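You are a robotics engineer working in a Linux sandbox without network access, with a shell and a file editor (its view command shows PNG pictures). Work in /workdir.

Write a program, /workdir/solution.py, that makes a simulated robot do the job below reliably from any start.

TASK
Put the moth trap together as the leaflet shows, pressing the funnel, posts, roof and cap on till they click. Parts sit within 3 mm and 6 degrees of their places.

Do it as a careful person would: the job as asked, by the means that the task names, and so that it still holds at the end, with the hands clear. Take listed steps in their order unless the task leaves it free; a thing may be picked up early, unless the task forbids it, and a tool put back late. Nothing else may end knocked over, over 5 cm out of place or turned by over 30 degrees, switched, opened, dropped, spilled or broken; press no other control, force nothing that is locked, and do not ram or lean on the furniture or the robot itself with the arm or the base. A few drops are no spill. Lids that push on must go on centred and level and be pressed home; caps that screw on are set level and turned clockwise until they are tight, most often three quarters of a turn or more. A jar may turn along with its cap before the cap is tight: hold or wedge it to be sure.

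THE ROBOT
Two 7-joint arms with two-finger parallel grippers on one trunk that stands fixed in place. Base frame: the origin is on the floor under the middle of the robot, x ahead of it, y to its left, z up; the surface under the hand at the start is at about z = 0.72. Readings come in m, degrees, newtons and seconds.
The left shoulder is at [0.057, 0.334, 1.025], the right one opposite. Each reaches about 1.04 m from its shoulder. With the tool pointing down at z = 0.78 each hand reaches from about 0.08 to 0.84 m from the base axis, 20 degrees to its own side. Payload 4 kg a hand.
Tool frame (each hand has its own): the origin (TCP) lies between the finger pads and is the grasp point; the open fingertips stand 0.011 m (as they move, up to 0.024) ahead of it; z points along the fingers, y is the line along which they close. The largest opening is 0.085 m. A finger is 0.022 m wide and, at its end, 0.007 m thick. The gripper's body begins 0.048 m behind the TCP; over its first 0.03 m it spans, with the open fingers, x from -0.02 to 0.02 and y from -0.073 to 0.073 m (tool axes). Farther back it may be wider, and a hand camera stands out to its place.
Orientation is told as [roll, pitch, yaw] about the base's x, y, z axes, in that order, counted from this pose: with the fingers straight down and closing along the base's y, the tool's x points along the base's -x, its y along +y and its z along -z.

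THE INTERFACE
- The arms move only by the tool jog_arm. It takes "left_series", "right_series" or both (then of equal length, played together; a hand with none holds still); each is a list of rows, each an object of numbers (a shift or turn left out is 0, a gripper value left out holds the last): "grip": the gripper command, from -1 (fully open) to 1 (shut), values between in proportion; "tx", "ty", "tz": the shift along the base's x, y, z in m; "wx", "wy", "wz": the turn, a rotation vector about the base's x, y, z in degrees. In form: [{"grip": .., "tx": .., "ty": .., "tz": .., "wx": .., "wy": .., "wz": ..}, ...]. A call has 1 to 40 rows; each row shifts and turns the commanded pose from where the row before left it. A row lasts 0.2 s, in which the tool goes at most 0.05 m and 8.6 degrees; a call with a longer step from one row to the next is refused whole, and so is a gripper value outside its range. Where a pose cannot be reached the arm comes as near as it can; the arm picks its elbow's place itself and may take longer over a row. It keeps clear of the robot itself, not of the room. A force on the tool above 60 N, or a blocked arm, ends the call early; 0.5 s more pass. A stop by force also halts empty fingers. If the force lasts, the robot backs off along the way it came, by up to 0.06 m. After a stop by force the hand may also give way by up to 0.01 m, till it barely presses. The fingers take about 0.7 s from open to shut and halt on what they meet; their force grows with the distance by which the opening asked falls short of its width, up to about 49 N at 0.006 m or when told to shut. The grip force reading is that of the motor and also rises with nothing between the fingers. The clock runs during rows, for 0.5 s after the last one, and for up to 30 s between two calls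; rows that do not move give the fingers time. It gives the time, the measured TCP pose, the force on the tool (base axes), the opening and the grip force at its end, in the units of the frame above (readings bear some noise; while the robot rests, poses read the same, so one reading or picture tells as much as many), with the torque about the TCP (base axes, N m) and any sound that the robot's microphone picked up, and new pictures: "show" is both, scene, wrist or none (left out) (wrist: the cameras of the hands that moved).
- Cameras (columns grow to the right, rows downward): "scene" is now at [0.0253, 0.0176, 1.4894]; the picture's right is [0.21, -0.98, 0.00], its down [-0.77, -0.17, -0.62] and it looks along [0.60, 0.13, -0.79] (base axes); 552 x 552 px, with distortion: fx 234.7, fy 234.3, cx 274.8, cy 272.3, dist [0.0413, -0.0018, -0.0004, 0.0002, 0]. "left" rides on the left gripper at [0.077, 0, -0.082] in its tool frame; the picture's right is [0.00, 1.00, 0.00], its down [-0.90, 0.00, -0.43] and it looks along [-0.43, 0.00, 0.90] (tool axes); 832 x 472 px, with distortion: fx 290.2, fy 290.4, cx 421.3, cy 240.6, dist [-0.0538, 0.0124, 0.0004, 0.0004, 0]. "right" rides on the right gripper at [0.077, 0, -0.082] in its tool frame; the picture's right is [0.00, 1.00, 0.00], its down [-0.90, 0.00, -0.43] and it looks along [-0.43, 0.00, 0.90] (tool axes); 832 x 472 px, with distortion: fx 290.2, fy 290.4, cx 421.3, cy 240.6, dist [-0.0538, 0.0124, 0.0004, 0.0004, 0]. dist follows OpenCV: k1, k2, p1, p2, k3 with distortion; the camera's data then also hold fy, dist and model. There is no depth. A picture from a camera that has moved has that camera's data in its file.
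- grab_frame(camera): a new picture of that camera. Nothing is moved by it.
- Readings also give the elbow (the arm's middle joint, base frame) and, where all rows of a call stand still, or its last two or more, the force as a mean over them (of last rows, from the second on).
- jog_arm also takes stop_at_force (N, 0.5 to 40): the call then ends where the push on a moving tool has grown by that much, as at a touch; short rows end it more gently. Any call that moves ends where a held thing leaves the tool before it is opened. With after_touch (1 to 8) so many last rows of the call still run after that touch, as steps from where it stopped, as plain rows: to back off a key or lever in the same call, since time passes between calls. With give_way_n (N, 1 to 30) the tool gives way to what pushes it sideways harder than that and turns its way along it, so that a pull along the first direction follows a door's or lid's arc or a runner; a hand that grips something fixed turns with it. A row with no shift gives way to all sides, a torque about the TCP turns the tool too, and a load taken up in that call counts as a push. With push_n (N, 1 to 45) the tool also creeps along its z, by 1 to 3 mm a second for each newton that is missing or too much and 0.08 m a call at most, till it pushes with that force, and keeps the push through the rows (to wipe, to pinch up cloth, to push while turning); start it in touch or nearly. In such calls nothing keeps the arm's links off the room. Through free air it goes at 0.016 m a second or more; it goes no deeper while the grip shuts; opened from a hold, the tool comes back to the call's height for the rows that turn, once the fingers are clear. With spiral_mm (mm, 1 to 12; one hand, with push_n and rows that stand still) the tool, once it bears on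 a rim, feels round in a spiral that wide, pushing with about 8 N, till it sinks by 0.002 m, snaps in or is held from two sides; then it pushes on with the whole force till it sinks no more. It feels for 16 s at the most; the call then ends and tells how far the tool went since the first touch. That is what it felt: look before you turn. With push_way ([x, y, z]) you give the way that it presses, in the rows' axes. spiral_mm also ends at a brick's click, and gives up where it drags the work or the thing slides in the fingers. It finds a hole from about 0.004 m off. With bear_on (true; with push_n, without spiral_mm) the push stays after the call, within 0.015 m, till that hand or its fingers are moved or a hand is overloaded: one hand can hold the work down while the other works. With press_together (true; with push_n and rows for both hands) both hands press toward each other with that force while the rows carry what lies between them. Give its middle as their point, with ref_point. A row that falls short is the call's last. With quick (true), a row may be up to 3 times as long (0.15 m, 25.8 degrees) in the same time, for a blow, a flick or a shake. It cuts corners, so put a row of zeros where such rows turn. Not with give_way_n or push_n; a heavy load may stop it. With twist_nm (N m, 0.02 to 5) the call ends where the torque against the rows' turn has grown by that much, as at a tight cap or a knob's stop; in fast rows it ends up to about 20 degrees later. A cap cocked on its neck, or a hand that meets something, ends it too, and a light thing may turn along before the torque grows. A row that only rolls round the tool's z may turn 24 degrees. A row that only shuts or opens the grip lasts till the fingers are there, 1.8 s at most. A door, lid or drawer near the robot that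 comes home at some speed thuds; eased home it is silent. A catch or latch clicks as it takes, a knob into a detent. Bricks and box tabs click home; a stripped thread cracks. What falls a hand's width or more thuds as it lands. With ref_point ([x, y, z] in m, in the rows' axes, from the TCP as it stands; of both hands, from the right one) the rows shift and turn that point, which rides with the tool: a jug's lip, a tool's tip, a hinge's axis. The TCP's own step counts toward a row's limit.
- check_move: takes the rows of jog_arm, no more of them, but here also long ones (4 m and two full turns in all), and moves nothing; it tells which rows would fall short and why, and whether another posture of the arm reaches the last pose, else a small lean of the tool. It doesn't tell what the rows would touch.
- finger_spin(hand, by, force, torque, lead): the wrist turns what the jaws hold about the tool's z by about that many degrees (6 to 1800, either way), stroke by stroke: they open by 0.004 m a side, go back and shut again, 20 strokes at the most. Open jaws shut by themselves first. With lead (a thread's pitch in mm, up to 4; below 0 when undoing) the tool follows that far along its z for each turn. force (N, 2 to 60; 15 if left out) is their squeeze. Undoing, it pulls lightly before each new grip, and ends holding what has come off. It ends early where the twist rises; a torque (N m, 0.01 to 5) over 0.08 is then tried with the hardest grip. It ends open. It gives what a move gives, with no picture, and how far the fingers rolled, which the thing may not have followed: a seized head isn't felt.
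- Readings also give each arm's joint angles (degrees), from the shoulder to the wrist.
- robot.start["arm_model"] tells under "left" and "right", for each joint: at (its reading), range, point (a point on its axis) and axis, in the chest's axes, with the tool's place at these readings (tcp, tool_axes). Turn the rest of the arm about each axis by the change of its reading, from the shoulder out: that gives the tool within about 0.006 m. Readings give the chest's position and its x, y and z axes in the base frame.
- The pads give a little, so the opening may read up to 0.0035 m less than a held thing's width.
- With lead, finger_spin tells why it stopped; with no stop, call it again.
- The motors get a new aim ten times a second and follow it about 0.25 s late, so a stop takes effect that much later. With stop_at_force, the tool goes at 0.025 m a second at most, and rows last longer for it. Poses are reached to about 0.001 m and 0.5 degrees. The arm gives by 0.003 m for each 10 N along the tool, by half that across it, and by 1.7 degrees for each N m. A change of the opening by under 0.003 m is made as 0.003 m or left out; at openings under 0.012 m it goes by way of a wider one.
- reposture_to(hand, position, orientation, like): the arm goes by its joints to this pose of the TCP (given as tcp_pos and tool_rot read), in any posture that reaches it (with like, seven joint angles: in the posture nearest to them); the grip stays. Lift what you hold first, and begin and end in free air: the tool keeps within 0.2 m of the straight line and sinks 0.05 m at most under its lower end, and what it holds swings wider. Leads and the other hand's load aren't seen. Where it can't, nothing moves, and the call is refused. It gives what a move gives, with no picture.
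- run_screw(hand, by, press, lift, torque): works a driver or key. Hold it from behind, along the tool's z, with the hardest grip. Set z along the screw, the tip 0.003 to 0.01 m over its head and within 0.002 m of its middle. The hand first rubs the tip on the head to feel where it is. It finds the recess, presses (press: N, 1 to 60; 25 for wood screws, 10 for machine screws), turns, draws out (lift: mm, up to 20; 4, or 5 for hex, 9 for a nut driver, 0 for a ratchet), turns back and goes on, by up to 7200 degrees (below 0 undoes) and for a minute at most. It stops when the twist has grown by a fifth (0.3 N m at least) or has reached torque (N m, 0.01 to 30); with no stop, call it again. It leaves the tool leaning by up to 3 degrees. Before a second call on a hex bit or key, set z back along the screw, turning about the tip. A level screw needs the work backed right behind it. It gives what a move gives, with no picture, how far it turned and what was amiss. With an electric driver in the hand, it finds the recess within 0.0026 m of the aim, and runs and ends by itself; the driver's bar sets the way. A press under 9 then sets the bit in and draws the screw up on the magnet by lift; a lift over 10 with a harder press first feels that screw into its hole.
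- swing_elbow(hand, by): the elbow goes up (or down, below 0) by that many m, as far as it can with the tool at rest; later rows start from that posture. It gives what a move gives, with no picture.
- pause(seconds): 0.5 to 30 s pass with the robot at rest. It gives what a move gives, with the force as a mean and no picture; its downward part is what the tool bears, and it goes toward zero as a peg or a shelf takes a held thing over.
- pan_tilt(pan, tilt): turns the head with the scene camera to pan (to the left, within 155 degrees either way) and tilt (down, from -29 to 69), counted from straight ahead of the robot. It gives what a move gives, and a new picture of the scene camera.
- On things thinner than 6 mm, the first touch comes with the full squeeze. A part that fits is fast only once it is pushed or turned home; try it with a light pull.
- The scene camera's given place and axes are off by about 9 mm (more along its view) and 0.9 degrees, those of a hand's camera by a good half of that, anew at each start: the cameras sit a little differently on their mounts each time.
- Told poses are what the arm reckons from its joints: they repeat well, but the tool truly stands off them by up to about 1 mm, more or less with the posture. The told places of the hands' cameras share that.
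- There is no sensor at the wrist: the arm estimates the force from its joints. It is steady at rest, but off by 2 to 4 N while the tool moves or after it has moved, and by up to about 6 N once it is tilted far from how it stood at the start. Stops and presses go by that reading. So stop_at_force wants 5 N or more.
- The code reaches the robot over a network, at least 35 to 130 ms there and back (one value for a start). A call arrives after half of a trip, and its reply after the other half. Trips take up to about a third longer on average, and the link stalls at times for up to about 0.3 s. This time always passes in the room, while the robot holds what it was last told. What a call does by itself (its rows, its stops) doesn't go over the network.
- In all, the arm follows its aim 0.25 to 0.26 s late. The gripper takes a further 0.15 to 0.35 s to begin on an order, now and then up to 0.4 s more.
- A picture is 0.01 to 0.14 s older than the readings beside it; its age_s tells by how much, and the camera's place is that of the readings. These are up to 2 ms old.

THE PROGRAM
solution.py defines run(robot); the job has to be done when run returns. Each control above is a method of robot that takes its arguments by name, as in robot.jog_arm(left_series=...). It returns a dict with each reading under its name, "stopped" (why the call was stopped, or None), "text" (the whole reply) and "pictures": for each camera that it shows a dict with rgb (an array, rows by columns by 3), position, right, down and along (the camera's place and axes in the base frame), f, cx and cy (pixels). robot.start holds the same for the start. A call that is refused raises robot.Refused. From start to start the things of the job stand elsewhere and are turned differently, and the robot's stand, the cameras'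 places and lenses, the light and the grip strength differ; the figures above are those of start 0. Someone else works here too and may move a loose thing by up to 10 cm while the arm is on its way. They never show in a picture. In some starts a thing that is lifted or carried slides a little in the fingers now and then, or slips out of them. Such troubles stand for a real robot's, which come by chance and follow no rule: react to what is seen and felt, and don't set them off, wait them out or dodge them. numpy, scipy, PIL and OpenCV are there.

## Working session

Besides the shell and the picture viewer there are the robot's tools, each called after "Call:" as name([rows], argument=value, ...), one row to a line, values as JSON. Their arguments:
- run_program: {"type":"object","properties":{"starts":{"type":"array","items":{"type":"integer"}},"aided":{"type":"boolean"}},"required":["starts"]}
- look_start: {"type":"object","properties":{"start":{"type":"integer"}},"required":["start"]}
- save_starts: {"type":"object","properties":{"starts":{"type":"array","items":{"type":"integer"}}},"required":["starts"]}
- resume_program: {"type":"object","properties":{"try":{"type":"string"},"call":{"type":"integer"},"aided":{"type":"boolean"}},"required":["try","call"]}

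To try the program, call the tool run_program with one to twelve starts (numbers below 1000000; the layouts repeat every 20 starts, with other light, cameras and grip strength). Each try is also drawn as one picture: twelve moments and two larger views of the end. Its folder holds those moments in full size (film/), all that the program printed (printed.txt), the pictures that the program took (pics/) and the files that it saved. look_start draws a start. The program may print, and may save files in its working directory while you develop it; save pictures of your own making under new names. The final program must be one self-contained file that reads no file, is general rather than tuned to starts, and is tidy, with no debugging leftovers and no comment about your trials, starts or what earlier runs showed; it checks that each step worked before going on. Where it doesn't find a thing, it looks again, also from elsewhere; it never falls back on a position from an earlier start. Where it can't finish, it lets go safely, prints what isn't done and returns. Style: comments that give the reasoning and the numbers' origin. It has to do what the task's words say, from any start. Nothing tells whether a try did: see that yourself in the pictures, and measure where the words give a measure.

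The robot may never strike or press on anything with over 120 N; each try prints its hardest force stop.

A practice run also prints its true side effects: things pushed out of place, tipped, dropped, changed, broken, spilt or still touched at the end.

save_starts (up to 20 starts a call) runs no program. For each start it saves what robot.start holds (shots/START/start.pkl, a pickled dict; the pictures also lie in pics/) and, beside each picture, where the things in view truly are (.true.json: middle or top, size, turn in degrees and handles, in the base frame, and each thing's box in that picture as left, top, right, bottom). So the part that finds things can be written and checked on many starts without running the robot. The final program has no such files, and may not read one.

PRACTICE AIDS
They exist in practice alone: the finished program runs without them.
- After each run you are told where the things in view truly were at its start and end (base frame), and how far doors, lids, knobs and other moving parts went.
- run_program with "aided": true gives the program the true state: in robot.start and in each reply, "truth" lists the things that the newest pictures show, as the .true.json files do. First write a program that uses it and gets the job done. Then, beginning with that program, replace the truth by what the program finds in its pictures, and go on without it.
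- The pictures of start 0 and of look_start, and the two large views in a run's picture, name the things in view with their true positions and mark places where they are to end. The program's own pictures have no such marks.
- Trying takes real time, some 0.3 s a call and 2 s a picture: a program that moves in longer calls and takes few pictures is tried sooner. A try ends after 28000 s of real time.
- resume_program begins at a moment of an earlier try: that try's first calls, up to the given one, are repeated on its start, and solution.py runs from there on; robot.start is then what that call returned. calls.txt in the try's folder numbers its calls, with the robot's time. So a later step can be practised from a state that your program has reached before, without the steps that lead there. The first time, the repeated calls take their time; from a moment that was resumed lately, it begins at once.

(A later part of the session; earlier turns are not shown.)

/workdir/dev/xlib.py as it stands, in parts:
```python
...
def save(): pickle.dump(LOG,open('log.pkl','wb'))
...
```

View /workdir/runs/052_start311/film.png

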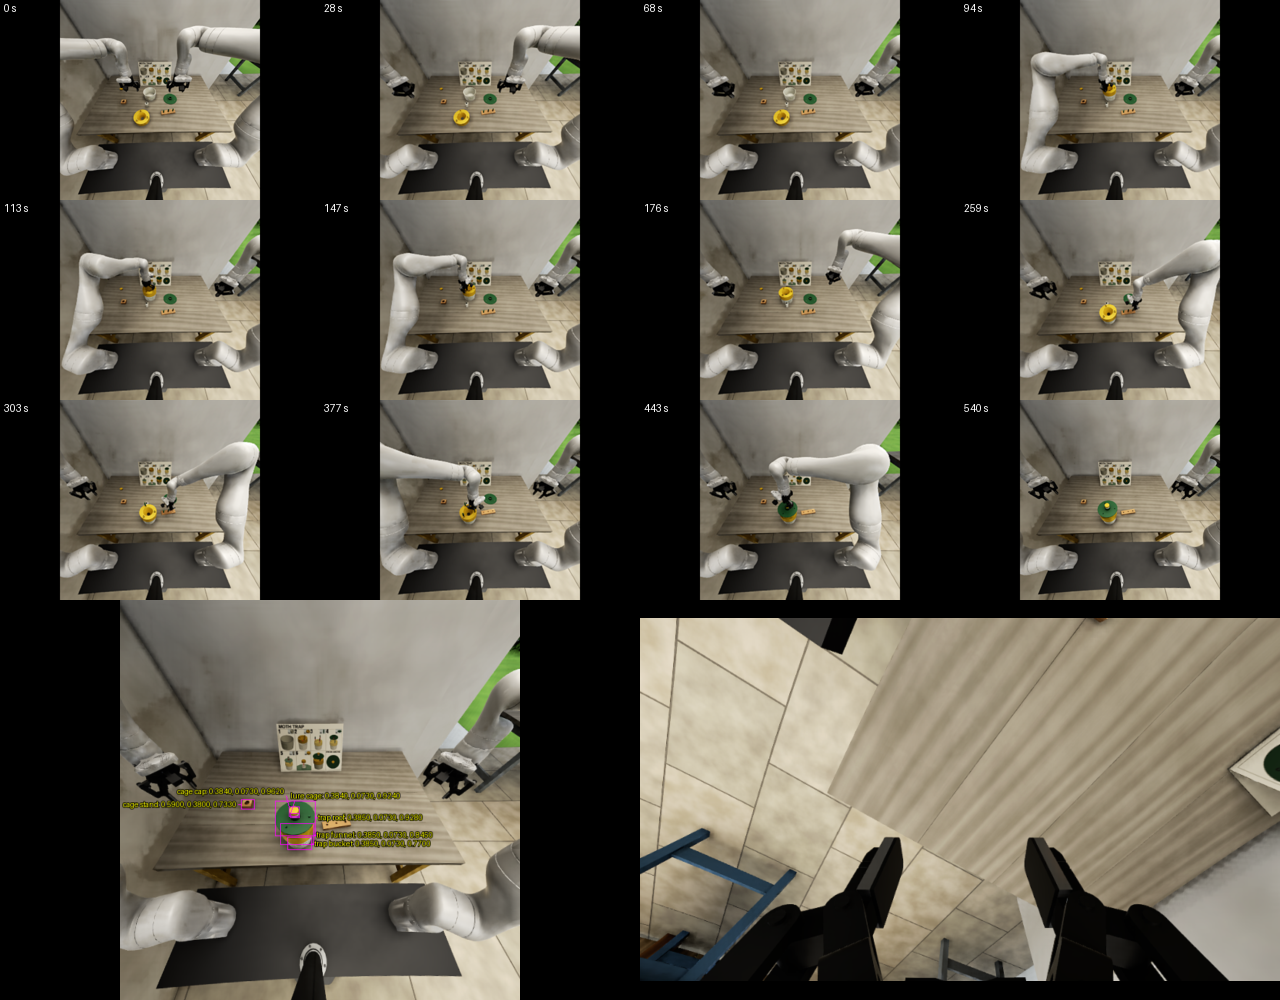

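View /workdir/runs/052_start314/film.png

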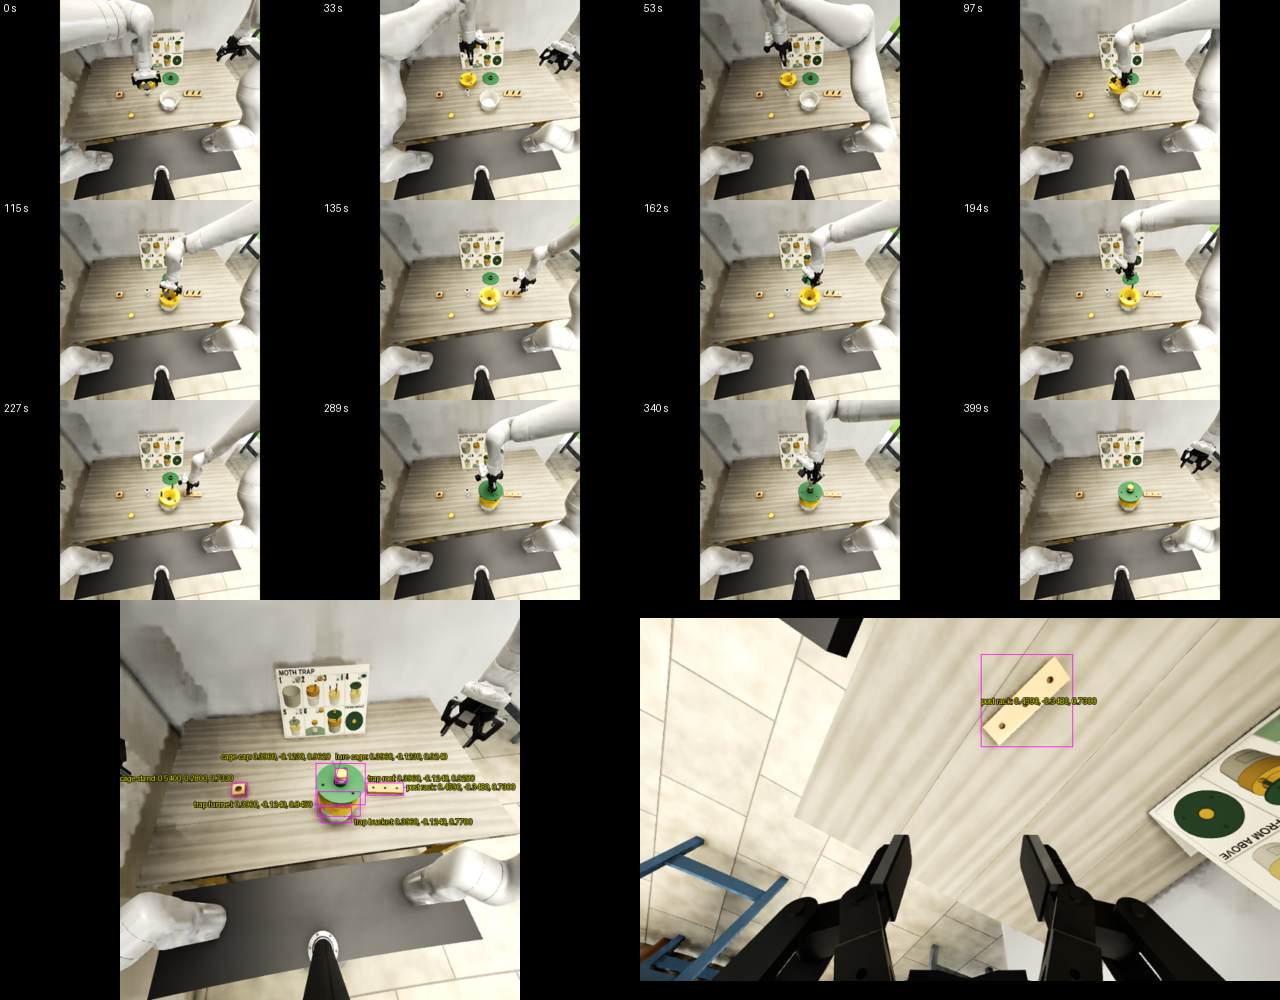

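```bash
cd /workdir && for d in runs/051_start30* runs/052_start31*; do echo "== $d: $(tr '\n' '|' < $d/printed.txt)"; done; ls runs/052_start314 runs/052_start314/film; head -c 1500 runs/052_start314/calls.txt; grep -c -i click runs/052_start31*/calls.txt
```

```text
== runs/051_start300: post 1: it slipped out of the fingers|The moth trap is put together.|
== runs/051_start301: The moth trap is put together.|
== runs/051_start302: The moth trap is put together.|
== runs/051_start303: The moth trap is put together.|
== runs/051_start304: The moth trap is put together.|
== runs/051_start305: The moth trap is put together.|
== runs/051_start306: funnel: it is not where it was|funnel: it slipped out of the fingers|post 1: the fingers met something on their way down|The moth trap is put together.|
== runs/051_start307: roof: it slipped out of the fingers|lure cage: it slipped out of the fingers|The moth trap is put together.|
== runs/051_start308: bucket: the bucket is not to be seen|funnel: it has shifted in the fingers|The moth trap is put together.|
== runs/051_start309: The moth trap is put together.|
== runs/052_start310: The moth trap is put together.|
== runs/052_start311: bucket: it slipped out of the fingers|The moth trap is put together.|
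== runs/052_start312: The moth trap is put together.|
== runs/052_start313: The moth trap is put together.|
== runs/052_start314: The moth trap is put together.|
== runs/052_start315: The moth trap is put together.|
== runs/052_start316: The moth trap is put together.|
== runs/052_start317: The moth trap is put together.|
== runs/052_start318: The moth trap is put together.|
== runs/052_start319: The moth trap is put together.|
runs/052_start314:
calls.txt
film
film.png
pics
printed.txt
solution.py

runs/052_start314/film:
00_0s.png
01_33s.png
02_53s.png
03_97s.png
04_115s.png
05_135s.png
06_162s.png
07_194s.png
08_227s.png
09_289s.png
10_340s.png
11_399s.png
1 4.9 s reposture_to
2 19.6 s reposture_to
3 23.3 s jog_arm
4 24.1 s jog_arm
5 24.1 s grab_frame
6 24.3 s grab_frame
7 26.8 s jog_arm
8 28.5 s jog_arm
9 28.6 s grab_frame
10 33.2 s jog_arm
11 33.2 s grab_frame
12 35.9 s jog_arm
13 35.9 s grab_frame
14 39.8 s jog_arm
15 43.4 s jog_arm
16 44.1 s jog_arm
17 44.1 s grab_frame
18 44.3 s grab_frame
19 46.8 s jog_arm
20 48.7 s jog_arm
21 48.8 s grab_frame
22 53.4 s jog_arm
23 53.5 s grab_frame
24 56.1 s jog_arm
25 56.2 s grab_frame
26 76.7 s check_move
27 78.2 s jog_arm
28 81.4 s jog_arm
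29 81.4 s grab_frame
30 83.3 s jog_arm
31 83.3 s grab_frame
32 84.4 s jog_arm
33 85.2 s jog_arm
34 85.9 s jog_arm
35 86.7 s jog_arm
36 87.4 s jog_arm
37 89.8 s jog_arm
38 91.1 s jog_arm
39 91.2 s grab_frame
40 96.6 s jog_arm
41 96.7 s grab_frame
42 100.7 s jog_arm
43 101.6 s jog_arm
44 102.4 s jog_arm
45 103.1 s jog_arm
46 103.9 s jog_arm
47 104.6 s jog_arm
48 106.9 s jog_arm
49 108.0 s jog_arm
50 109.2 s jog_arm
51 109.2 s grab_frame
52 109.6 s check_move
53 111.9 s jog_arm
54 113.3 s jog_arm
55 113.3 s grab_frame
56 114.5 s jog_arm
57 118.0 s jog_arm
58 119.3 s jog_arm
59 120.7 s jog_arm
60 122.0 s jog_arm
61 123.4 s jog_arm
62 124.7 s jog_arm
63 126.1 s jog_arm
64 126.1 s grab_frame
65 127.4 s check_move
66 129.0 s jog_arm
67 133.7 s jog_arm
68 133.8 s grab_frame
69 135.2 s jog_arm
70 135.3 s grab_frame
71 136.2 s jog_arm
72 136.9 s jog_arm
73 137.7 s jog_arm
74 138.4 s jog_arm
75 139.2 s jog_arm
76 143.7 s jog_arm
77 145.1 s jog_arm
78 151.2 s jruns/052_start310/calls.txt:0
runs/052_start311/calls.txt:0
runs/052_start312/calls.txt:0
runs/052_start313/calls.txt:0
runs/052_start314/calls.txt:0
runs/052_start315/calls.txt:0
runs/052_start316/calls.txt:0
runs/052_start317/calls.txt:0
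runs/052_start318/calls.txt:0
runs/052_start319/calls.txt:0
```

```bash
cd /workdir && awk '$2>225 && $2<300 && $4=="grab_frame"' runs/052_start314/calls.txt; ls runs/052_start314/pics | grep png | tr '\n' ' '
```

```text
139 236.6 s grab_frame
141 237.8 s grab_frame
150 249.5 s grab_frame
154 255.0 s grab_frame
156 256.8 s grab_frame
164 265.7 s grab_frame
167 277.2 s grab_frame
183 294.4 s grab_frame
185 298.4 s grab_frame
000_left.png 000_right.png 000_scene.png 006_left.png 007_left.png 011_left.png 014_left.png 016_left.png 021_right.png 022_right.png 026_right.png 029_right.png 031_right.png 036_right.png 039_right.png 048_right.png 051_right.png 063_right.png 067_right.png 078_right.png 083_right.png 086_right.png 098_right.png 100_right.png 114_right.png 119_right.png 121_right.png 134_right.png 136_right.png 150_right.png 155_right.png 157_right.png 164_right.png 166_right.png 176_right.png 181_right.png 183_right.png 191_right.png 195_right.png 212_right.png 214_right.png 229_right.png 234_right.png 236_right.png 246_right.png 248_right.png 257_right.png 262_right.png 264_right.png 273_right.png 276_right.png 289_right.png 
```

```bash
cd /workdir && python3 -c "
from PIL import Image
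d='runs/052_start314/pics/'
n=['157_right','164_right','166_right','176_right']
im=Image.new('RGB',(1248,708))
for i,k in enumerate(n):
    im.paste(Image.open(d+k+'.png').convert('RGB').resize((624,354)),((i%2)*624,(i//2)*354))
im.save('/tmp/check314.png')
"
```

```text
(no output)
```

View /tmp/check314.png

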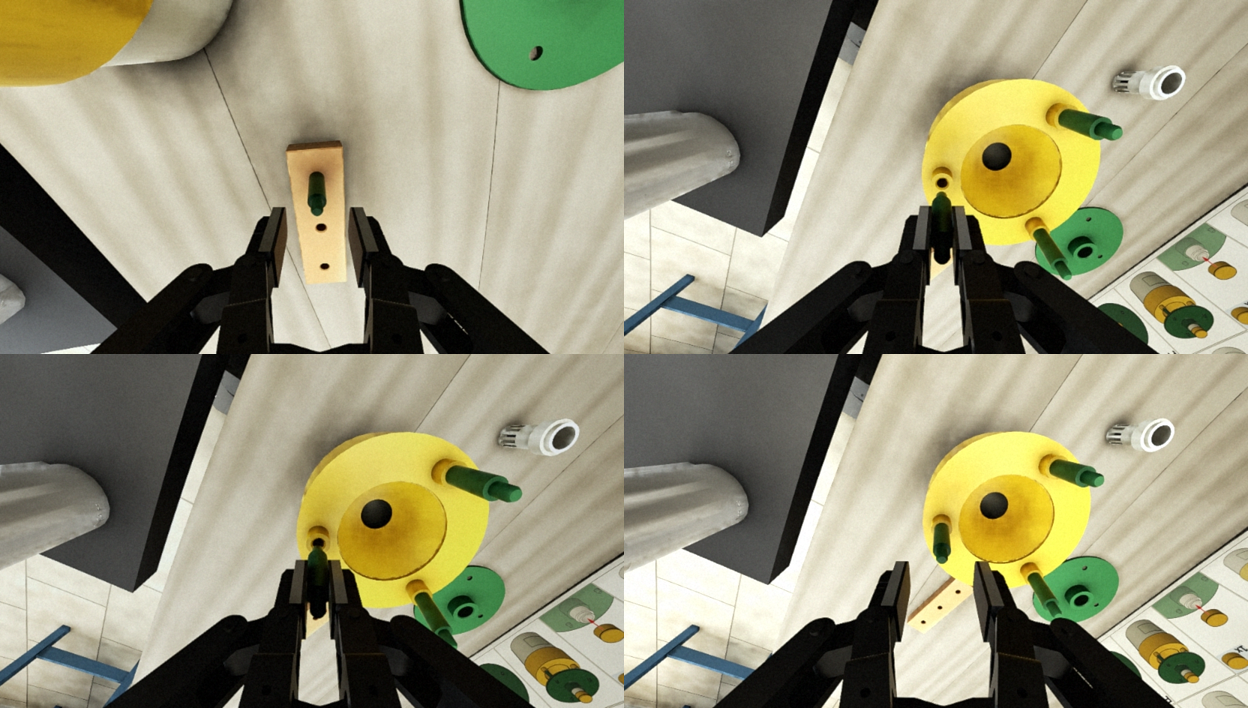

